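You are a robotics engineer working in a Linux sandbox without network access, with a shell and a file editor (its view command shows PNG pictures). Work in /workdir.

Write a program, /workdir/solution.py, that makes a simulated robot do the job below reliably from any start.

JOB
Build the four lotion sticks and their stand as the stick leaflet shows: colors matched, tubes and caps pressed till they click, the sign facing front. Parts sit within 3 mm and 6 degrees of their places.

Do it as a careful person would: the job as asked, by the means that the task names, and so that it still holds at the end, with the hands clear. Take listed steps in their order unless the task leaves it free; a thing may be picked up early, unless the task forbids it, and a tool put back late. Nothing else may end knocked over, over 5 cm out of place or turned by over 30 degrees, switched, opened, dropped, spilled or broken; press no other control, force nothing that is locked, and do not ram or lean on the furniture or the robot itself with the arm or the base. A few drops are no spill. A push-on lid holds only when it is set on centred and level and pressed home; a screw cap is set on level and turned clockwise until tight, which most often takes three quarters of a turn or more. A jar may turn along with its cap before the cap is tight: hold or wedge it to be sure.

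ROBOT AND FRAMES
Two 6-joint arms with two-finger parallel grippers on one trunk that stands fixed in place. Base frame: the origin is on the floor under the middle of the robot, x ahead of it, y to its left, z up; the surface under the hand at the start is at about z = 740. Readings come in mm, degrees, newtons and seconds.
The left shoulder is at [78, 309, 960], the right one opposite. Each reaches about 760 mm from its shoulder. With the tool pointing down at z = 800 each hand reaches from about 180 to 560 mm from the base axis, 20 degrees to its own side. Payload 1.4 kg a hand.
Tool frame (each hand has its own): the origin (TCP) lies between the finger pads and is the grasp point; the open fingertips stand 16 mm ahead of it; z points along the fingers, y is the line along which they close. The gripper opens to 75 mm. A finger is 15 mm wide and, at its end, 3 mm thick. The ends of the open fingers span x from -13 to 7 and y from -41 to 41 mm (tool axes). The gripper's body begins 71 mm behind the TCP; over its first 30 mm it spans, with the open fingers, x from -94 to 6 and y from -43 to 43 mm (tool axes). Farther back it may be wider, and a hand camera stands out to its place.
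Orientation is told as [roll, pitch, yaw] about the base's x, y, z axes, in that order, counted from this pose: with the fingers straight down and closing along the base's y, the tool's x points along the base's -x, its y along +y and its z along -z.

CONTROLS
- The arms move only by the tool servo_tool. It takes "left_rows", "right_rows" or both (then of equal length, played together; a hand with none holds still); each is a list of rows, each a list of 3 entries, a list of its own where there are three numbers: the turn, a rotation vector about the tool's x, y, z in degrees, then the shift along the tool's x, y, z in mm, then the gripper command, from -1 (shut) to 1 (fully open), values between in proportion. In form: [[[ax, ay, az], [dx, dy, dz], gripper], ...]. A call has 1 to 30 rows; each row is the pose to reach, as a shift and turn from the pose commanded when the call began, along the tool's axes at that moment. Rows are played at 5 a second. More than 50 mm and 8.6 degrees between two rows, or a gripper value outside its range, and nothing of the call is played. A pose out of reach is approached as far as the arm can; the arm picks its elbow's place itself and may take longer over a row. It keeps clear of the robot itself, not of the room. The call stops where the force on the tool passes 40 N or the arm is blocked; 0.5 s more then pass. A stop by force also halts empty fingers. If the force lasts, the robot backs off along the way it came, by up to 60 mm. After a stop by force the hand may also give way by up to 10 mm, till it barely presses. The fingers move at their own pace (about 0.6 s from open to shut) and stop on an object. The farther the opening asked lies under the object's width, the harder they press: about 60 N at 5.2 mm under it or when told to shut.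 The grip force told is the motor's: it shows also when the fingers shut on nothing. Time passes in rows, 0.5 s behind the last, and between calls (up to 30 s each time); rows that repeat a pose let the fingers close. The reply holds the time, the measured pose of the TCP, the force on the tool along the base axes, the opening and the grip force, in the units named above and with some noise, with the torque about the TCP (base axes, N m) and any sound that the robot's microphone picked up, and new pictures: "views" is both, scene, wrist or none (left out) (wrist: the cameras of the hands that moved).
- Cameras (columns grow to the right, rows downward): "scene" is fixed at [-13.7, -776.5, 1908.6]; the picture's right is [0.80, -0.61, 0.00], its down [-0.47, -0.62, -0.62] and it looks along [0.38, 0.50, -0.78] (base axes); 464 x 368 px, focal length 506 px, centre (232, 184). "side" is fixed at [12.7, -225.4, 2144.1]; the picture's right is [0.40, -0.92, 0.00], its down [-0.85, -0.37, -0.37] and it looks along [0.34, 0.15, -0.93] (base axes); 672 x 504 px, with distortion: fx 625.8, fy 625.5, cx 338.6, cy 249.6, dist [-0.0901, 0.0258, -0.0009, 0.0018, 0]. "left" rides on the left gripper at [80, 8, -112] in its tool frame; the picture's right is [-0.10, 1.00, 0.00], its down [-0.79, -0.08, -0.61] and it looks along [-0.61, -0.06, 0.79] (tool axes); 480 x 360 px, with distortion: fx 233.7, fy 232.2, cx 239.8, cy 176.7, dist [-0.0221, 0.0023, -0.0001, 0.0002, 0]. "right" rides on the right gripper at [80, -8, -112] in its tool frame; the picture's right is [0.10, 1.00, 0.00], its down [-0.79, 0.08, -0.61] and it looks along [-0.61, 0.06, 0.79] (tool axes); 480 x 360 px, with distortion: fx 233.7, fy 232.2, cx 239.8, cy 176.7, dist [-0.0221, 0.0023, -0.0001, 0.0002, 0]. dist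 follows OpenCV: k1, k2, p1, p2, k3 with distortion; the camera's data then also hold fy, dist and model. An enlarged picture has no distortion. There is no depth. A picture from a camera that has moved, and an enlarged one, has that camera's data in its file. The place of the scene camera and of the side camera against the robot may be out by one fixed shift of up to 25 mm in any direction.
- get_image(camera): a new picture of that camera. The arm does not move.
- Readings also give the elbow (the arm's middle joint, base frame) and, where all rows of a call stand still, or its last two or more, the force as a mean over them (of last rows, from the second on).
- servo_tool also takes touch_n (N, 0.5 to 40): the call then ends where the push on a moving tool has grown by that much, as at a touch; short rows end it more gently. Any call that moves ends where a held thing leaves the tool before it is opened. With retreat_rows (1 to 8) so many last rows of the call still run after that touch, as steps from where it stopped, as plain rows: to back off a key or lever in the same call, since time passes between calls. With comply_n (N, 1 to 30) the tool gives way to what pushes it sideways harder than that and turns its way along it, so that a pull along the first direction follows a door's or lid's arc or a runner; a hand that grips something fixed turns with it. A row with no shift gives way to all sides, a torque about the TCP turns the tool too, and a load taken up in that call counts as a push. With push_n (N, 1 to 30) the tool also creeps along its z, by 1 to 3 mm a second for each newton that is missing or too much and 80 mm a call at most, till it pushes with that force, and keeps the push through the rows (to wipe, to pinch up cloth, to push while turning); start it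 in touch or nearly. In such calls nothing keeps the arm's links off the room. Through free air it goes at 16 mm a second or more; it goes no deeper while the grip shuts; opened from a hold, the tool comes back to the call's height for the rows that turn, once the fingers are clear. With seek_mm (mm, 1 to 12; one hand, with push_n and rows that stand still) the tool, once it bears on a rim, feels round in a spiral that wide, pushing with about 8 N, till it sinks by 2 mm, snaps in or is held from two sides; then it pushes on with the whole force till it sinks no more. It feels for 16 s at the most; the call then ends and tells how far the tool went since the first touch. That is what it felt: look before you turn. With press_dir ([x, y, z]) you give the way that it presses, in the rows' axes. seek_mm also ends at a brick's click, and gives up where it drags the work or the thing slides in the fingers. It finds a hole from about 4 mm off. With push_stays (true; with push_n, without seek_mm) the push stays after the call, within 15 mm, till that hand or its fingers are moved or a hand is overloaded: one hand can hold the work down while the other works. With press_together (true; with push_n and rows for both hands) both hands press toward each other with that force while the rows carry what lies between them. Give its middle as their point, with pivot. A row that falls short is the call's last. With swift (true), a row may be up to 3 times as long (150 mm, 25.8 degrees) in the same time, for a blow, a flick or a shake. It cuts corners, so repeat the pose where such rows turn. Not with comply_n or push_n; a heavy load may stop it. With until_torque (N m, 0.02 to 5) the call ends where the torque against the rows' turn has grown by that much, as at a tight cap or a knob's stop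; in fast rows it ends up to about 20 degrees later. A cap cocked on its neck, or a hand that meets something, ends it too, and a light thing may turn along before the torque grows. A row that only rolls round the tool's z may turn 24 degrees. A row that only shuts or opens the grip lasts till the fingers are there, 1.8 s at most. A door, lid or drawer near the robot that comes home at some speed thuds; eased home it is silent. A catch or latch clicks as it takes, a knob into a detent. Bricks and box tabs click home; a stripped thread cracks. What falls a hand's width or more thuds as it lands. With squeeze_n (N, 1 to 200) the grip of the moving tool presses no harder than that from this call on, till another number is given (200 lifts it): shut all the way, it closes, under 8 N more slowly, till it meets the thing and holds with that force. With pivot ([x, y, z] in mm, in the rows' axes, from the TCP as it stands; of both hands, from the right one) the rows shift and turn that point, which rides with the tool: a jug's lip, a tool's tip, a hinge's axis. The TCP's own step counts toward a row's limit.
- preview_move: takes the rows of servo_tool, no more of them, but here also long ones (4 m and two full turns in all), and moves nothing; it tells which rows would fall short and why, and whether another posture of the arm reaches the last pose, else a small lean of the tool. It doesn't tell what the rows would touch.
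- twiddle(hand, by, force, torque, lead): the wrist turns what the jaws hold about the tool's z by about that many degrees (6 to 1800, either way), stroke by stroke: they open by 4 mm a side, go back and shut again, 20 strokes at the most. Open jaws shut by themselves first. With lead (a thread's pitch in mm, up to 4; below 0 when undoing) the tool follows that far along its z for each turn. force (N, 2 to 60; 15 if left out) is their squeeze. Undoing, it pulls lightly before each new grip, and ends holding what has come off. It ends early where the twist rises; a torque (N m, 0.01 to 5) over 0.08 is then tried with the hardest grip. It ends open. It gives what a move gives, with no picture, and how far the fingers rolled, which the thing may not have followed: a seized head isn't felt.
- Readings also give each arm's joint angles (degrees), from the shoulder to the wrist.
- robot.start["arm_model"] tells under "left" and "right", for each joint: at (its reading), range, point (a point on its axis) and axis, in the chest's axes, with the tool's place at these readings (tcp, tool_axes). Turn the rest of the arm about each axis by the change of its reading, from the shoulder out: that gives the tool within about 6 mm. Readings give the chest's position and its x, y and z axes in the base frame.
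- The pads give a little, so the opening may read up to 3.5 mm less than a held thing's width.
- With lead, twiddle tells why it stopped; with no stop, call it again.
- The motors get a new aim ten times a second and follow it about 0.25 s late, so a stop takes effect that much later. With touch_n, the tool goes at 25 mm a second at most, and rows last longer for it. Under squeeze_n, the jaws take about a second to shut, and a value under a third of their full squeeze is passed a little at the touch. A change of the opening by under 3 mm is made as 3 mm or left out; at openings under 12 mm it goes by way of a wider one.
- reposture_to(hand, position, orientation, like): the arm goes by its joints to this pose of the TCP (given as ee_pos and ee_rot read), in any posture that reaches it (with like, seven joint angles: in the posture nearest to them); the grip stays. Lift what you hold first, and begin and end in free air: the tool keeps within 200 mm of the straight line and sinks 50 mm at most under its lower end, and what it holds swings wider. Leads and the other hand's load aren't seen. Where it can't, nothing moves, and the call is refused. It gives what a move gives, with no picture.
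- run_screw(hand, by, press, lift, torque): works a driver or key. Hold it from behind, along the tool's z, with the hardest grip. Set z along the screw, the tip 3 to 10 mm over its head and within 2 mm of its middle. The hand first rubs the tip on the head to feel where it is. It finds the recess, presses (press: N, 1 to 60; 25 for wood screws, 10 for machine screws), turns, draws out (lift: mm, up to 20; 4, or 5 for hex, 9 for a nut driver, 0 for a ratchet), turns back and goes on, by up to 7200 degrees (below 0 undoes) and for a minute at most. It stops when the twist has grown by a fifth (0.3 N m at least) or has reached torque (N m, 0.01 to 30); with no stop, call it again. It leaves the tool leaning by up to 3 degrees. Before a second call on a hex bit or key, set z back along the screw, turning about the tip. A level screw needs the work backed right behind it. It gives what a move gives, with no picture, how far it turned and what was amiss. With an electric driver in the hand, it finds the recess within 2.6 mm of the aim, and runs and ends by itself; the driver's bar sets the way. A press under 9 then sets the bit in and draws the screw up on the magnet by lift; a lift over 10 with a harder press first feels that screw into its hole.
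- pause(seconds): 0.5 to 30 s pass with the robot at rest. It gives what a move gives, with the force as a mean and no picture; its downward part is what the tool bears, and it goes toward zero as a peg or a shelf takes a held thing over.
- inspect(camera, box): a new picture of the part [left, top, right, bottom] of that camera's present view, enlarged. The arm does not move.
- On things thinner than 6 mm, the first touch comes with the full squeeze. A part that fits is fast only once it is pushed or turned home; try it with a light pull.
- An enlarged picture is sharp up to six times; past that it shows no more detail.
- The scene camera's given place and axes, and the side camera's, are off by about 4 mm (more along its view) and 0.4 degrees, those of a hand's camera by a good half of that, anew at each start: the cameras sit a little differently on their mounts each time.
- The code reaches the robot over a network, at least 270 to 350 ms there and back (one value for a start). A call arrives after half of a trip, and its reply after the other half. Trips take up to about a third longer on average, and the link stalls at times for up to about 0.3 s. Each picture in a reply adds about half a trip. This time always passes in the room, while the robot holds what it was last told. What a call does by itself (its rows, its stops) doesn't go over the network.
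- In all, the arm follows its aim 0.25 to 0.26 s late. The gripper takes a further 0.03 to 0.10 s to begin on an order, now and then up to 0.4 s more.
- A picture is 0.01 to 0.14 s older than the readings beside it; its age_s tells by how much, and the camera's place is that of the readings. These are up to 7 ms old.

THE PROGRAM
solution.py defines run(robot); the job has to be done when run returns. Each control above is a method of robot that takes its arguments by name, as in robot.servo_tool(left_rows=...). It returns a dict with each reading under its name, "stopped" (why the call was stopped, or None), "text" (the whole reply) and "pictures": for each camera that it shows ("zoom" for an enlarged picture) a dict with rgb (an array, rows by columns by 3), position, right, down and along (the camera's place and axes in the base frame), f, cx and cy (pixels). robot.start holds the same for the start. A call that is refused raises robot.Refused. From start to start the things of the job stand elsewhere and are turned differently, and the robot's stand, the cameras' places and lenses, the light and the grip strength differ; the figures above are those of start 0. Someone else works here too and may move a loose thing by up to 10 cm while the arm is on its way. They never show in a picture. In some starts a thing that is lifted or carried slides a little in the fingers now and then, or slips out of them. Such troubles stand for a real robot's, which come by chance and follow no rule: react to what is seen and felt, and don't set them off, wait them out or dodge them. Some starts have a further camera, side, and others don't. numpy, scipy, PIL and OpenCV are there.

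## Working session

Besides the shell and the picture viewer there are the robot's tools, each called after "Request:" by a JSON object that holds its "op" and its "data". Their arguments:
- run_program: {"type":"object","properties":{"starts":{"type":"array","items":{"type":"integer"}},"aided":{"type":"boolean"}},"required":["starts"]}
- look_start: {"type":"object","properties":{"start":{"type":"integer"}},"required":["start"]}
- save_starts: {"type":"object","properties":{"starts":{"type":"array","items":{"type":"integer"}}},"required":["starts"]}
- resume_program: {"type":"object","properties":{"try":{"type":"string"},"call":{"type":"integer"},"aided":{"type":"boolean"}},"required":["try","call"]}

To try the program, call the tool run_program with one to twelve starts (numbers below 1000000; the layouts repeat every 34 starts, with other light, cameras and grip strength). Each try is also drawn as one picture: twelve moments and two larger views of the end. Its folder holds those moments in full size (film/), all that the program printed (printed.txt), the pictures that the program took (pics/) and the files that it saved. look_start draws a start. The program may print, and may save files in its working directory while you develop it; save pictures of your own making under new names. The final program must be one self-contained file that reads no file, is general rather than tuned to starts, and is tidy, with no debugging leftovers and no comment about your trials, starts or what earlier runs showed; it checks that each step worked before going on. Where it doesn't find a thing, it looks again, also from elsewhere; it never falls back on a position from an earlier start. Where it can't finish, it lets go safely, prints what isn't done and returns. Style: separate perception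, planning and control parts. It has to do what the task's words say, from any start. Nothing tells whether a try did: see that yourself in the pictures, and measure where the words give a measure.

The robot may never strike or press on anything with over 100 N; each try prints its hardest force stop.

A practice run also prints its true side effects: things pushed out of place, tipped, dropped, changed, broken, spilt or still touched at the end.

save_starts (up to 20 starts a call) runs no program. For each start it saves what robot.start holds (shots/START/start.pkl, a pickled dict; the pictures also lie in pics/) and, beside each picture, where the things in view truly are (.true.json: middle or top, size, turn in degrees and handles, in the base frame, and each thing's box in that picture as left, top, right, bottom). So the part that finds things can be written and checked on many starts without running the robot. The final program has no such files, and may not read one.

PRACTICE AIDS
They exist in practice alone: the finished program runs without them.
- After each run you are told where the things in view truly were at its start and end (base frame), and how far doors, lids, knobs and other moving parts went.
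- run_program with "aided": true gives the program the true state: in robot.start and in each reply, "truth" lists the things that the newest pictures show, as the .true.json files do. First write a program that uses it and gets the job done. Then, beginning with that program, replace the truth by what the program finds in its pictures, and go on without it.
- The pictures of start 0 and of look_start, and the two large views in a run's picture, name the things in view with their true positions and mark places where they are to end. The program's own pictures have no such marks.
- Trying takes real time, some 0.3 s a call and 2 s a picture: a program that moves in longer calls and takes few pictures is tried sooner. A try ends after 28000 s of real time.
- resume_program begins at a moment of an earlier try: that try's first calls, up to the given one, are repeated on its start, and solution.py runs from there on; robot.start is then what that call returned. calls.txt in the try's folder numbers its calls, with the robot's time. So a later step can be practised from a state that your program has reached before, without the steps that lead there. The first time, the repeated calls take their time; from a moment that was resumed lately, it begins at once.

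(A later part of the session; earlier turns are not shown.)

```bash
cd /workdir && wc -l src/*.py && ls dev tools && cat tools/job.sh
```

```text
  101 src/10_geometry.py
   76 src/15_kinematics.py
  263 src/20_shapes.py
  178 src/30_vision.py
   86 src/32_search.py
  291 src/35_world.py
  161 src/40_planning.py
  236 src/42_handling.py
  147 src/50_control.py
  176 src/55_looking.py
  331 src/60_building.py
 2046 total
dev:
base0.py
e1.py
e10.py
e11.py
e12.py
e2.py
e3.py
e4.py
e5.py
e6.py
e7.py
e8.py
e9.py
hooks.py
job.py
x.py

tools:
cal.py
ed.py
job.sh
lib.py
mk.sh
mont.py
simworld.py
st.py
sum.py
#!/bin/sh
# job.sh [state-file] : full job with logging
cd /workdir; (cat src/[0-9]*.py dev/hooks.py; echo "STATE='${1:+/workdir/runs/$1.state}';KEEP=${KEEP:-True}"; cat dev/job.py $EXTRA) > solution.py; python3 -m py_compile solution.py
```

```bash
cd /workdir && cat src/10_geometry.py src/15_kinematics.py src/20_shapes.py
```

```text
import functools
import itertools
from collections import namedtuple

import cv2
import numpy as np
from scipy.linalg import block_diag
from scipy.sparse import coo_matrix
from scipy.sparse.csgraph import dijkstra
from scipy.spatial import ConvexHull, cKDTree
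from scipy.spatial.distance import cdist
from scipy.spatial.transform import Rotation

# ======================================================================================
# Geometry: poses are 4 x 4 matrices, lengths are in mm, angles in degrees
# ======================================================================================

X, Y, Z = np.eye(3)


def shift(*offset):
    pose = np.eye(4)
    pose[:3, 3] = offset[0] if len(offset) == 1 else offset
    return pose


def turn(vector):
    """The rotation by a rotation vector."""
    pose = np.eye(4)
    pose[:3, :3] = cv2.Rodrigues(np.radians(np.asarray(vector, float)))[0]
    return pose


def turn_of(pose):
    skew = np.array([pose[2, 1] - pose[1, 2], pose[0, 2] - pose[2, 0], pose[1, 0] - pose[0, 1]])
    angle = np.arctan2(length(skew), np.trace(pose[:3, :3]) - 1)
    if angle > 3:
        return Rotation.from_matrix(pose[:3, :3]).as_rotvec(degrees=True)
    return skew * np.degrees(angle) / (length(skew) + 1e-15)


def inverse(pose):
    result = np.eye(4)
    result[:3, :3] = pose[:3, :3].T
    result[:3, 3] = -pose[:3, :3].T @ pose[:3, 3]
    return result


def apply(pose, points):
    return np.asarray(points, float) @ pose[:3, :3].T + pose[:3, 3]


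def nudge(pose, step, pivot=None):
    """The pose shifted by step[:3] and turned by step[3:] about its origin (outer axes)."""
    pivot = pose[:3, 3] if pivot is None else pivot
    return shift(pivot + step[:3]) @ turn(step[3:]) @ shift(-pivot) @ pose


def difference(goal, pose):
    """The step that nudges pose to goal."""
    return np.r_[goal[:3, 3] - pose[:3, 3], turn_of(goal @ inverse(pose))]


def cross(a, b):
    return a[..., [1, 2, 0]] * b[..., [2, 0, 1]] - a[..., [2, 0, 1]] * b[..., [1, 2, 0]]


def lever(offset):
    """How a body's step (shift, turn) shows at a point `offset` away from the centre of the turn."""
    slopes = np.eye(6)
    slopes[:3, 3:] = np.radians(cross(np.eye(3), offset)).T
    return slopes


def unit(vectors):
    return vectors / (np.linalg.norm(vectors, axis=-1, keepdims=True) + 1e-12)


def length(vector):
    return float(np.linalg.norm(vector))


def wrap(angle):
    return (angle + 180.0) % 360.0 - 180.0


def bearing(vector):
    return float(np.degrees(np.arctan2(vector[1], vector[0])))


def lean(pose):
    """The angle between a pose's z axis and the vertical."""
    return float(np.degrees(np.arccos(np.clip(pose[2, 2], -1, 1))))


def standing(x, y, z, yaw=0.0):
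    return shift(x, y, z) @ turn(Z * yaw)


def yaw_of(pose):
    return bearing(pose[:3, 0])


# ======================================================================================
# Kinematics
# ======================================================================================

DOWN = np.diag([-1.0, 1.0, -1.0, 1.0])
JOINTS = [0, 1, 3, 4, 5, 6]
WRIST = np.array([0.0, 0.0, -166.0])


def tool_pose(position, heading, tilt=0.0, roll=0.0):
    """Fingers down, then tilted forward towards the heading, then rolled about themselves."""
    return shift(position) @ turn(Z * heading) @ turn(-Y * tilt) @ turn(Z * roll) @ DOWN


class Chain:
    """The joints of one arm."""

    def __init__(self, model, chest):
        self.rest = np.array(model["at"], float)[JOINTS]
        self.limits = np.array(model["range"], float)[JOINTS]
        self.points = apply(chest, np.array(model["point"], float)[JOINTS])
        self.axes = unit(np.array(model["axis"], float)[JOINTS] @ chest[:3, :3].T)
        tool = shift(model["tcp"])
        tool[:3, :3] = Rotation.from_matrix(np.array(model["tool_axes"]).T).as_matrix()
        self.tool = chest @ tool
        self.foot = self.points[0]

    def forward(self, angles):
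        """The tool's pose, and the axis and a point of each joint."""
        pose, axes, points = np.eye(4), np.zeros((6, 3)), np.zeros((6, 3))
        for k, (axis, point) in enumerate(zip(self.axes, self.points)):
            axes[k], points[k] = pose[:3, :3] @ axis, pose[:3, :3] @ point + pose[:3, 3]
            joint = turn(axis * (angles[k] - self.rest[k]))
            joint[:3, 3] = point - joint[:3, :3] @ point
            pose = pose @ joint
        return pose @ self.tool, axes, points

    def jacobian(self, angles, at):
        """How a point that rides with the tool shifts and turns for a degree of each joint."""
        _, axes, points = self.forward(angles)
        return np.vstack([np.radians(cross(axes, at - points)).T, axes.T])

    def refine(self, goal, angles, offsets=0.0):
        """The readings near `angles` that reach a pose when the joints are off by `offsets`, or None."""
        angles, scale = np.array(angles, float), np.array([1, 1, 1, 3, 3, 3])
        for _ in range(18):
            pose, axes, points = self.forward(angles + offsets)
            error = difference(goal, pose) * scale
            if length(error) < 0.02:
                return angles
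            slopes = np.vstack([np.radians(cross(axes, pose[:3, 3] - points)).T, 3 * axes.T])
            step = np.linalg.solve(slopes.T @ slopes + 0.01 * np.eye(6), slopes.T @ error)
            angles = np.clip(angles + step * min(1, 35 / abs(step).max()), *self.limits.T)
        return None

    def solve(self, goal, offsets=0.0):
        """The readings that reach a pose, or None."""
        angles = np.array([self.axes[0, 2] * bearing(apply(goal, WRIST) - self.foot), 30, 85, 50, 90, 0])
        pose, axes, _ = self.forward(angles)
        rest = inverse(pose) @ goal
        roll = bearing((rest[0, 0] + rest[1, 1], rest[1, 0] - rest[0, 1]))
        angles[5] = np.clip(roll * axes[5] @ pose[:3, 2], *self.limits[5])
        return self.refine(goal, angles, offsets)

    def bones(self, angles):
        """Points along the middle of the links: those up to the elbow, the forearm, and the hand with its camera."""
        tool, _, points = self.forward(angles)
        knots = [points[0] - 100 * Z, *points, *apply(tool, [(-45, 0, -80), (80, 0, -115)])]
        bones = np.linspace(knots[:-1], knots[1:], 10, axis=1)
        return [part.reshape(-1, 3) for part in np.split(bones, [3, 5])]

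    def slack(self, angles):
        """How far the joints are from their ends and the elbow from being stretched."""
        return min((angles - self.limits[:, 0]).min(), (self.limits[:, 1] - angles).min(), (angles[2] - 18) / 2)

# ======================================================================================
# Perception 1: what the things look like
# ======================================================================================

TABLE_Z = 740.0
TRAY_Z = 745.0
COLOURS = ("purple", "green", "orange", "blue")

# Typical RGB of each material, lit from above and in shade, and how much its gloss varies its colour.
MATERIALS = {
    "purple": ((140, 106, 195), (40, 35, 57), 0.35),
    "green": ((84, 150, 84), (30, 50, 33), 0.35),
    "orange": ((225, 135, 62), (64, 41, 21), 0.35),
    "blue": ((72, 132, 205), (24, 41, 59), 0.35),
    "pale purple": ((190, 176, 218), (77, 74, 92), 0.2),
    "pale green": ((180, 218, 162), (79, 98, 69), 0.2),
    "pale orange": ((221, 192, 136), (94, 80, 54), 0.2),
    "pale blue": ((161, 199, 219), (73, 95, 106), 0.2),
    "wood": ((175, 140, 90), (53, 48, 30), 0.25),
    "ochre": ((170, 138, 55), (66, 52, 16), 0.6),
    "paper": ((205, 210, 195), (65, 69, 61), 0.2),
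    "grey": ((170, 180, 178), (65, 71, 68), 0.2),
    "tray": ((157, 176, 178), (83, 92, 93), 0.2),
    "mat": ((115, 146, 130), (62, 80, 71), 0.2),
}
MATERIAL = {name: index for index, name in enumerate(MATERIALS)}
HOLE = len(MATERIALS)
ANYTHING = HOLE + 1

# Points on visible edges: `across` leads from the `inner` material to the `outer` one, and
# `fade` is +1 where the outer side is the darker one, -1 where it is the lighter one.
Contour = namedtuple("Contour", "points along across inner outer fade")


def pick(contour, which):
    return Contour(*(field[which] for field in contour))


class Shape:
    """A rigid model: edges between faces, round walls, and convex solids that hide things."""

    SPACING = 2.0

    def __init__(self):
        self.edges = []
        self.walls = []
        self.hulls = []
        self.skin = np.zeros((0, 3))

    def solid(self, points):
        points = np.array(points, float)
        hull = ConvexHull(points)
        self.hulls.append(hull.equations[np.unique(hull.equations.round(3), axis=0, return_index=True)[1]])
        skin = np.vstack([points, self.skin] + [np.linspace(a, b, int(length(a - b) / 6) + 2)
                                                for face in hull.simplices
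                                                for a, b in itertools.combinations(points[face], 2)])
        self.skin = skin[np.unique(np.round(skin / 5), axis=0, return_index=True)[1]]
        self.middle = (skin.min(0) + skin.max(0)) / 2
        self.radius = np.linalg.norm(skin - self.middle, axis=1).max()
        return self

    def block(self, low, high):
        return self.solid(list(itertools.product(*zip(low, high))))

    def edge(self, points, along, normals, materials, across=None, convex=True, faint=False):
        first, second = (np.broadcast_to(n, points.shape) for n in normals)
        if across is None:
            across = unit(second - first) * (1 if convex else -1)
        fields = [points, along, across, first, second,
                  [MATERIAL.get(m, m) for m in materials] + [convex + 2 * faint]]
        self.edges.append(np.hstack([np.broadcast_to(f, points.shape) for f in fields]))

    def line(self, start, end, normals, materials, across=None, margin=1.0):
        start, end = np.array(start, float), np.array(end, float)
        along = unit(end - start)
        count = max(2, int(length(end - start) / self.SPACING), min(int(1.5 * length(end - start)), 24))
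        points = np.linspace(start + margin * along, end - margin * along, count)
        self.edge(points, along, normals, materials, across)

    def ring(self, radius):
        angles = np.linspace(0, 2 * np.pi, max(12, int(2 * np.pi * radius / 1.5)), endpoint=False)
        outward = np.stack([np.cos(angles), np.sin(angles), 0 * angles], 1)
        return outward, np.cross(Z, outward)

    def patch(self, middle, half_a, half_b, materials):
        """A flat rectangle of one material in another, facing along half_a x half_b."""
        middle, half_a, half_b = (np.array(v, float) for v in (middle, half_a, half_b))
        normal = unit(np.cross(half_a, half_b))
        for out, side in ((half_a, half_b), (-half_a, half_b), (half_b, half_a), (-half_b, half_a)):
            self.line(middle + out - side, middle + out + side, (normal, normal), materials, unit(out))

    def box(self, low, high, material):
        bounds = np.array([low, high], float)
        for a, b in itertools.combinations(range(3), 2):
            for i, j in itertools.product((0, 1), repeat=2):
                start, end = bounds.copy()
                start[a] = end[a] = bounds[i, a]
                start[b] = end[b] = bounds[j, b]
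                normals = (np.eye(3)[a] * (2 * i - 1), np.eye(3)[b] * (2 * j - 1))
                self.line(start, end, normals, (material, material))
        return self.block(low, high)

    def lathe(self, profile, faint=()):
        """A turned part from (radius, height, material from there on), bottom to top.

        Rims at the heights `faint` show only where they are part of the outline.
        """
        corners = np.array([point[:2] for point in profile], float)
        steps = unit(np.diff(corners, axis=0))
        normals = np.stack([steps[:, 1], -steps[:, 0]], 1)
        for k in range(1, len(profile) - 1):
            outward, along = self.ring(corners[k, 0])
            faces = [outward * n[0] + Z * n[1] for n in normals[k - 1:k + 1]]
            across = unit(outward * (steps[k - 1, 0] + steps[k, 0]) + Z * (steps[k - 1, 1] + steps[k, 1]))
            self.edge(outward * corners[k, 0] + Z * corners[k, 1], along, faces,
                      (profile[k - 1][2], profile[k][2]), across, steps[k] @ normals[k - 1] < 1e-6,
                      corners[k, 1] in faint)
        for (r0, z0, material), (r1, z1, _) in zip(profile, profile[1:]):
            if r0 == r1 and z1 > z0:
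                self.walls.append((r0, z0, z1, MATERIAL[material]))
                outward = self.ring(4.0)[0]
                self.solid(np.vstack([outward * r0 + Z * z0, outward * r0 + Z * z1]))
        return self

    def contour(self, eye, up):
        """The edges seen from `eye`; `eye` and the direction `up` are in the shape's axes."""
        if len(self.edges) > 1:
            self.edges = [np.vstack(self.edges)]
        points, along, across, first, second, kind = np.split(self.edges[0], 6, axis=1)
        sight = unit(eye - points)
        sees_first, sees_second = (sight * first).sum(1) > 0.03, (sight * second).sum(1) > 0.03
        both = sees_first & sees_second & (kind[:, 2] < 2)
        outline = (sees_first ^ sees_second) & (kind[:, 2] % 2 > 0)
        fade = np.where(both, np.maximum(first @ up, 0) - np.maximum(second @ up, 0), 0)
        alike = kind[:, 0] == kind[:, 1]
        parts = [pick(Contour(points, along, np.where(both[:, None], across, unit(first + second)),
                              np.where(sees_first, kind[:, 0], kind[:, 1]).astype(int),
                              np.where(both, kind[:, 1], ANYTHING).astype(int),
                              np.where(alike, np.sign(fade), 0)),
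                      outline | (both & (~alike | (abs(fade) > 0.5))))]
        distance = length(eye[:2])
        for radius, low, high, material in self.walls:
            if distance > radius + 1:
                heights = np.linspace(low + 0.7, high - 0.7, max(2, int((high - low) / 1.5)))[:, None]
                ones = np.ones(len(heights), int)
                for side in (-1, 1):
                    angle = np.arctan2(eye[1], eye[0]) + side * np.arccos(radius / distance)
                    outward = np.outer(ones, [np.cos(angle), np.sin(angle), 0])
                    parts.append(Contour(outward * radius + Z * heights, np.outer(ones, Z), outward,
                                         ones * material, ones * ANYTHING, ones * 0.0))
        contour = Contour(*map(np.concatenate, zip(*parts)))
        return pick(contour, ~self.hides(contour.points, eye, -0.2))

    def hides(self, points, eye, margin):
        """Which points this shape, grown by the margin, hides from the eye."""
        hidden = np.zeros(len(points), bool)
        sight = unit(eye - points)
        near = np.flatnonzero(np.linalg.norm(cross(self.middle - points, sight), axis=1)
                              < self.radius + 2 * abs(margin))
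        for planes in self.hulls if len(near) else ():
            height = points[near] @ planes[:, :3].T + planes[:, 3] - margin
            rate = sight[near] @ planes[:, :3].T
            reach = -height / np.where(abs(rate) < 1e-9, 1e-9, rate)
            enter = np.where(rate <= -1e-9, reach, -np.inf).max(1)
            leave = np.where(rate > -1e-9, reach, np.inf).min(1)
            hidden[near] |= (enter < leave) & (leave > max(0.0, 4 * margin))
        return hidden

    def gap(self, points):
        """About the distance of each point from the shape, below 0 inside it."""
        return np.min([(points @ p[:, :3].T + p[:, 3]).max(1) for p in self.hulls], axis=0)


# The stand's axes: x along the row of wells from purple to blue, y to the back, z from its foot.
STAND_TOP = 30.0
WELL_DEPTH = 7.0
SOCKET_DEPTH = 19.0
POST_HEIGHT = 150.0
SLOT_FLOOR = 100.0
WELLS = {colour: np.array([58.0 * k - 87.0, -12.0]) for k, colour in enumerate(COLOURS)}
SOCKETS = (np.array([-100.0, 35.0]), np.array([100.0, 35.0]))


def stand_shape(top=STAND_TOP, well=15.8, socket=8.5, strip=0.3, label=27.2):
    shape = Shape().box((-130, -55, 0), (130, 55, top), "wood")
    outward, along = shape.ring(well)
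    for colour, (x, y) in WELLS.items():
        shape.edge(outward * well + (x, y, top), along, (Z, Z), ("wood", ANYTHING), -outward)
        for side in (-1, 1):
            end = np.array([x + side * label, -42, top + strip])
            shape.line(end - 8.5 * Y, end + 8.5 * Y, (Z, Z), (colour, ANYTHING), side * X)
    for x, y in SOCKETS:
        shape.patch((x, y, top), X * socket, Y * socket, (HOLE, "wood"))
    return shape


def tray_shape(a=145.0, b=137.0, h=9.0):
    shape = Shape().block((-a, -b, 0), (a, b, TRAY_Z - TABLE_Z))
    for out, side in ((X * a, Y * b), (-X * a, Y * b), (Y * b, X * a), (-Y * b, X * a)):
        shape.line(out - side + Z * h, out + side + Z * h, (Z, Z), ("tray", "mat"), unit(out), 15)
        shape.block(out - side, out + side - 7 * unit(out) + Z * h)
    return shape


def dial_shape(c, r=15.0, h=16.0, rb=11.5, hb=23.0, ch=0.9, rs=2.7, hs=51.0, top=55.0):
    return Shape().lathe([(0, 0, c), (r, 0, c), (r, h, c), (rb, h, c), (rb, hb - ch, c), (rb - ch, hb, c),
                          (rs, hb, c), (rs, hs, c), (1.0, top, c), (0, top, c)], [top])


def tube_shape(c, r=15.2, z1=9.5, z2=31.5, hn=42.0, rn=13.5, ri=12.55, h=52.0):
    return Shape().lathe([(0, 0, HOLE), (ri, 0, c), (r, 0, c), (r, z1, "paper"), (r, z2, c), (r, hn, c),
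                          (rn, hn, c), (rn, h, c), (ri, h, HOLE), (0, h, HOLE)], [hn, h])


def refill_shape(c, r=11.45, z1=10.9, h=58.0):
    c = "pale " + c
    return Shape().lathe([(0, 0, "grey"), (r, 0, "grey"), (r, z1, c), (r, h - 2, c), (r - 0.8, h, c), (0, h, c)], [h - 2])


def cap_shape(c, r=16.0, ch=1.4, ri=14.0, h=30.0):
    return Shape().lathe([(0, 0, HOLE), (ri, 0, c), (r, 0, c), (r, h - ch, c), (r - ch, h, c), (0, h, c)])


def post_shape(a=8.0, h=POST_HEIGHT, slot=2.5, floor=SLOT_FLOOR, back=0.0):
    """The slot opens towards +x."""
    shape = Shape().box((-a, -a, 0), (a, a, h), "wood")
    shape.patch((a, 0, (h + floor) / 2), Y * slot, Z * (h - floor) / 2, (HOLE, "wood"))
    shape.patch(((a + back) / 2, 0, h), X * (a - back) / 2, Y * slot, (HOLE, "wood"))
    return shape


def sign_shape(a=99.0, t=2.0, h=60.0, strip=11.8):
    """The text faces -y."""
    shape = Shape().block((-a, -t, 0), (a, t, h))
    shape.line((-a, -t, strip), (a, -t, strip), (-Y, -Y), ("ochre", "paper"), Z)
    shape.line((-a, -t, h), (a, -t, h), (-Y, Z), ("paper", ANYTHING))
    shape.line((-a, t, h), (a, t, h), (Y, Z), ("wood", "wood"))
    for side, band in ((-1, "ochre"), (1, "wood")):
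        shape.line((-a, side * t, 0), (a, side * t, 0), (side * Y, -Z), (band, "wood"))
        shape.line((side * a, t, 0), (side * a, t, h), (Y, side * X), ("wood", "wood"))
        for low, high, face in ((0, strip, "ochre"), (strip, h, "paper")):
            shape.line((side * a, -t, low), (side * a, -t, high), (-Y, side * X), (face, "wood"))
    return shape


# The middle of the pads in the tool's axes.
PAD = np.array([-2.0, 0.0, 6.0])
# Sections of a finger: place along the tool's z, extent along x, thickness.
FINGER = ((16, -6, 5, 3), (0, -14, 6, 5), (-15, -28, 6, 8.5), (-30, -48, 6, 14), (-48, -88, 6, 22), (-66, -88, 6, 26))


@functools.lru_cache(None)
def hand_shape(opening):
    shape = Shape().block((-90, -48, -100), (-4, 48, -58)).block((-80, -35, -230), (-10, 35, -100))
    for side in (-1, 1):
        for sections in zip(FINGER, FINGER[1:]):
            shape.solid([(x, side * (opening / 2 + y), z) for z, back, front, thick in sections
                         for x in (back, front) for y in (0, thick)])
    return shape


CAMERA_ARM = Shape().block((-15, -20, -135), (97, 20, -98))
```

```bash
cd /workdir && cat src/60_building.py
```

```text
# ======================================================================================
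# Control 3: setting a held part into its seat
# ======================================================================================

HOVER = 2.5
PROBE = 3.5
AIM = 0.9


class Fitter:
    """Feels a part into its seat: aim by eye just above the mouth, dip a little, see whether it went in."""

    def __init__(self, scout, part, seat):
        self.scout, self.driver, self.world = scout, scout.driver, scout.world
        self.part, self.seat, self.arm, self.handling = part, seat, part.carrier, HANDLING[part.kind]
        self.bases = bases_of(self.world, part)
        self.eyes = [self.arm]

    def target(self, height=0.0):
        return shift(Z * height) @ true_seat(self.world, self.part, self.seat)

    def tool(self, height):
        return self.target(height) @ inverse(self.part.place)

    def offset(self):
        return offset(self.part, self.target())

    def foot(self, height):
        """Points of the part's foot when it is so high above its seat."""
        skin = self.part.shape.skin
        return apply(self.target(height), skin[(skin[:, 2] < 3) & (abs(skin[:, 0]) > abs(skin[:, 0]).max() - 35)])

    def look(self, touched=False):
        """Measures the part and what it goes into; returns what was seen."""
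        stand = self.world.stand
        self.part.loosen(np.multiply(CARRIED, 1.0 if touched else 0.3))
        if touched:
            stand.loosen(TOUCHED)
        for base in self.bases:
            base.put(stand.pose @ home(self.world, base), UPRIGHT if base.kind == "post" else SEATED, stand)
            base.loosen(np.multiply(ROCKED, touched))
        things = [self.part] + (self.bases or [stand])
        points = np.vstack([thing.skin for thing in [self.part] + self.bases] + [self.foot(self.handling.mouth)])
        return [thing for arm in self.eyes for thing in self.scout.look(arm, things, points, 12)]

    def come(self):
        """Carries the part to just above its seat."""
        driver, stand, handling = self.driver, self.world.stand, self.handling
        driver.park(self.world.other(self.arm))
        driver.travel(self.arm, self.tool(handling.clear + 18))
        self.part.loosen(CARRIED)
        if stand not in self.scout.look(self.arm, [stand]) + self.look() and not self.scout.confirm(stand):
            stand.lose()
            raise Failed("the stand isn't where it was")
        if handling.clear > handling.mouth:
            driver.line(self.arm, self.tool(handling.clear + 6), rest=1)
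            self.look()
            driver.line(self.arm, self.tool(handling.mouth + 10), pace=8, rest=1)

    def add_eye(self):
        """Brings the other hand's camera to watch from the side."""
        other, mouth = self.world.other(self.arm), self.handling.mouth
        points = np.vstack([self.foot(mouth + height) for height in (-8 if self.bases else 1, 3, 12)])
        if self.scout.go_to_see(other, points, [self.part] + self.bases, points.mean(0) - self.arm.camera[:3, 3]):
            self.eyes = [other, self.arm]
            self.scout.look(other, [self.world.stand])
            self.look()

    def aim(self):
        gain = 1.0
        for landing in range(8):
            step = difference(self.tool(self.handling.mouth + HOVER), self.arm.pose)
            self.driver.land(self.arm, nudge(self.arm.pose, gain * step))
            self.look()
            beside = self.offset()[0]
            if beside < AIM * (1 + 0.1 * landing):
                break
            gain = 1.0 if beside > 2 or landing == 0 else 0.6

    def dip(self):
        """Lowers the part a little into the mouth; False if it stays on the rim or slips off beside it."""
        depth = self.handling.mouth - PROBE
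        for _ in range(2):
            self.driver.line(self.arm, shift(Z * min(depth - self.offset()[1], -1)) @ self.arm.pose, pace=1.4)
            self.look(touched=True)
            beside, above = self.offset()
            if not depth + 1 < above < self.handling.mouth - 1:
                break
        return above < depth + 1.5 and beside < 2

    def enter(self):
        for attempt in range(8):
            if attempt == (0 if self.part.kind in ("cap", "post", "sign") else 2):
                self.add_eye()
            self.aim()
            if self.dip():
                return
            self.driver.line(self.arm, shift(Z * (self.handling.mouth + 8 - self.offset()[1])) @ self.arm.pose, pace=3)
            self.look(touched=True)
        raise Failed(f"the {self.part.name} doesn't go in")

    def lower(self):
        """Guides the part down inside its seat, as far as it goes freely."""
        above, lowest = self.offset()[1], self.handling.short + 2
        while above > lowest + 5:
            self.driver.line(self.arm, self.tool(max(above - 14, lowest)), pace=3)
            self.look(touched=True)
            before, above = above, self.offset()[1]
            if before - above < 2:
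                break

    def press(self):
        """Pushes the part home, harder and harder till it clicks or is seen to be down."""
        driver, handling = self.driver, self.handling
        for force in (4, 10, 15, 20, 25, 30, 30) if handling.snaps else (4, 6, 9):
            if force > 4 or not handling.short:
                aside = 0.7 * (self.target()[:2, 3] - self.part.pose[:2, 3])
                driver.push(self.arm, force, 7, aside, **({} if handling.snaps else {"comply_n": 2}))
            if not handling.snaps:
                self.look(touched=True)
            if driver.heard_click() if handling.snaps else self.offset()[1] < 3 + 2 * handling.short:
                return
        raise Failed(f"the {self.part.name} doesn't go home")

    def fit(self):
        self.come()
        self.driver.sounds.clear()
        self.enter()
        self.lower()
        self.press()
        self.driver.relax(self.arm)


# ======================================================================================
# Control 4: the job
# ======================================================================================

TRIES = 5


class Builder:
    def __init__(self, driver):
        self.driver, self.world, self.scout = driver, driver.world, Scout(driver)

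    def approach(self, arm, thing, hold, opening):
        """Brings the open fingers to a pose in a thing's axes."""
        driver = self.driver
        driver.park(self.world.other(arm))
        driver.travel(arm, thing.pose @ hold @ shift(0, 0, -BACK_OFF), opening)
        for back in (BACK_OFF, 22):
            if back < BACK_OFF:
                driver.line(arm, thing.pose @ hold @ shift(0, 0, -back), rest=1)
            if thing not in self.scout.look(arm, [thing]):
                thing.lose()
                raise Failed(f"the {thing.name} isn't where it was")
        if not reaches(arm, thing.pose @ hold, slack=2):
            raise NoWay(f"the {thing.name} is farther away than it seemed")
        driver.line(arm, thing.pose @ hold @ shift(0, 0, -6))
        driver.line(arm, thing.pose @ hold)
        driver.settle(arm, thing.pose @ hold, 0.8)

    def drag_stand(self):
        """Slides the stand towards the work place, as far as one grip takes it."""
        driver, stand = self.driver, self.world.stand
        self.scout.locate(stand)
        arm, pinch, path = plan_drag(self.world)
        self.approach(arm, stand, pinch, PINCH_OPENING)
        driver.push(arm, 2, 3)
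        driver.grip(arm, 0, squeeze_n=200)
        pinch = inverse(stand.pose) @ arm.pose
        for leg in [path[k:k + 4] for k in range(0, len(path), 4)] + [path[-1:]] * 4:
            if arm.opening < 10 or (len(leg) == 1 and length(difference(path[-1], stand.pose)) < 5):
                break
            driver.line(arm, *(pose @ pinch for pose in leg), pace=10, **downward(arm, 2))
            pose = arm.pose @ inverse(pinch)
            stand.put(standing(*pose[:2, 3], TABLE_Z, yaw_of(pose)), SLID_ALONG)
        driver.relax(arm)
        driver.grip(arm, PINCH_OPENING - 8)
        driver.line(arm, shift(Z * 60) @ arm.pose, rest=1)
        if not self.scout.confirm(stand, [arm]):
            stand.lose()
            raise Failed("the stand didn't follow the hand")

    def take(self, part, plan):
        """Grips and lifts a part, unless the hand holds it already."""
        if plan.pick is None:
            return
        driver, arm, handling = self.driver, plan.arm, HANDLING[part.kind]
        self.approach(arm, part, plan.pick @ plan.hold, handling.width + 22)
        grasp = inverse(arm.pose) @ part.pose @ plan.pick
        above = part.pose @ plan.pick @ plan.hold
        driver.grip(arm, 0, squeeze_n=12)
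        if not -3.5 < arm.opening - handling.width < (20 if part.kind == "sign" else 2):
            part.loosen(NUDGED if part.carrier else SHIFTED)
            raise Failed(f"the fingers missed the {part.name}")
        part.put(arm.pose @ between_pads(grasp, plan.hold), GRIPPED, arm)
        arm.held = part
        # A slanted grip draws the soft arm aside; going back before the lift keeps the part from jamming.
        start = shift(*(above - arm.pose)[:2, 3], 0) @ arm.pose
        driver.line(arm, start, shift(Z * LIFT) @ start, pace=8, rest=1)
        driver.grip(arm, 0, squeeze_n=handling.squeeze)
        if not (-3.5 < arm.opening - handling.width < 2 and self.scout.confirm(part, [arm])):
            driver.line(arm, shift(-Z * LIFT) @ arm.pose, pace=8)
            driver.relax(arm)
            self.release(arm, part.pose, SHIFTED)
            raise Failed(f"the fingers took the {part.name} badly")

    def release(self, arm, pose, spread, carrier=None):
        """Lets go of a part, which then settles at about this pose, and backs off."""
        driver, part = self.driver, arm.held
        part.put(pose, spread, carrier)
        arm.held = None
        driver.grip(arm, HANDLING[part.kind].width + 10, squeeze_n=200)
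        driver.line(arm, arm.pose @ shift(0, 0, -BACK_OFF), rest=1)

    def set_aside(self, part):
        """Sets a part down on the bare table, from where it can be taken anew."""
        driver, plan = self.driver, plan_transfer(self.world, part, free_spots(self.world))
        if plan is None:
            raise Failed(f"no hand can move the {part.name}")
        arm = plan.arm
        self.take(part, plan)
        driver.park(self.world.other(arm))
        driver.travel(arm, shift(Z * LIFT) @ plan.end @ inverse(part.place))
        part.loosen(CARRIED)
        self.scout.look(arm, [part])
        driver.line(arm, shift(Z * 8) @ plan.end @ inverse(part.place), pace=8, rest=1)
        driver.push(arm, 3, 10)
        driver.relax(arm)
        self.release(arm, standing(*part.pose[:2, 3], TABLE_Z, yaw_of(part.pose)), SHIFTED)
        if not self.scout.confirm(part, [arm]):
            part.lose()

    def assemble(self, part, plan):
        """Takes a part, sets it into a seat and checks that it sits there."""
        scout, stand = self.scout, self.world.stand
        seat = inverse(stand.pose) @ plan.end
        self.take(part, plan)
        fitter = Fitter(scout, part, seat)
        fitter.fit()
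        part.built = HANDLING[part.kind].snaps
        self.release(plan.arm, fitter.target(), SEATED, stand)
        if scout.confirm(part, fitter.eyes, lambda: sits_right(part, stand.pose @ seat)):
            if part.kind == "post":
                scout.find_slot(plan.arm, part)
            part.built = part.kind != "post" or abs(difference(home(self.world, part), part.place)[5]) < 6
        elif not part.built:
            if not scout.confirm(part):
                part.lose()
            raise Failed(f"the {part.name} isn't in its seat")

    def place(self, part):
        """Brings a part to its place, or else makes that possible."""
        world, stand = self.world, self.world.stand
        self.scout.locate(stand)
        self.scout.locate(part)
        plan = plan_transfer(world, part, [(cost, stand.pose @ seat) for cost, seat in seats_for(world, part)])
        if plan:
            self.assemble(part, plan)
        elif part.carrier in world.arms or at_work_place(stand):
            self.set_aside(part)
        else:
            self.drag_stand()

    def recover(self):
        """Gets both hands into free air."""
        for arm in self.world.arms:
            try:
                if not arm.held and self.driver.asked[arm.name] == 0:
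                    self.driver.grip(arm, min(arm.opening + 15, WIDEST), squeeze_n=200)
                lift = raised(arm, arm.angles, min(arm.pose[2, 3] + 70, 990))
                if lift:
                    self.driver.follow(arm, lift, 10, rest=1)
                if arm.held:
                    arm.held.loosen(SLID)
                    self.scout.look(arm, [arm.held])
            except Failed as trouble:
                print(trouble)

    def persist(self, done, step):
        """Repeats a step till it is done."""
        for _ in range(TRIES):
            if done():
                break
            try:
                step()
            except (Failed, self.driver.robot.Refused) as trouble:
                print(trouble)
                self.recover()

    def empty_hands(self):
        for arm in self.world.arms:
            self.persist(lambda: not arm.held, lambda: self.set_aside(arm.held))

    def build(self):
        """Goes through the leaflet's steps; a part that resists is tried again after the others of its kind."""
        world = self.world
        self.scout.balance_colours()
        self.scout.survey()
        self.persist(lambda: world.stand.known and at_work_place(world.stand), self.drag_stand)
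        for parts in world.parts.values():
            for part in parts * 2:
                self.persist(lambda: part.built, lambda: self.place(part))
                self.empty_hands()
            if not all(part.built for part in parts):
                return

    def finish(self):
        for arm in self.world.arms:
            self.persist(lambda: is_parked(arm), lambda: self.driver.park(arm))


def between_pads(grasp, hold):
    """A part's pose in the tool's axes once the closing pads have centred and squared it."""
    planned = inverse(hold)
    pad = apply(hold, PAD)
    moved = (apply(grasp, pad) - PAD) * (1, 0, 1)
    return shift(moved) @ nudge(planned, np.r_[0, 0, 0, 0, difference(grasp, planned)[4], 0], PAD)


def run(robot):
    builder = Builder(Driver(robot))
    try:
        builder.build()
    except (Failed, robot.Refused) as trouble:
        print(trouble)
    builder.finish()
    left = [part.name for parts in builder.world.parts.values() for part in parts if not part.built]
    print("Not done: " + ", ".join(left) if left else "All parts are in place.")
```

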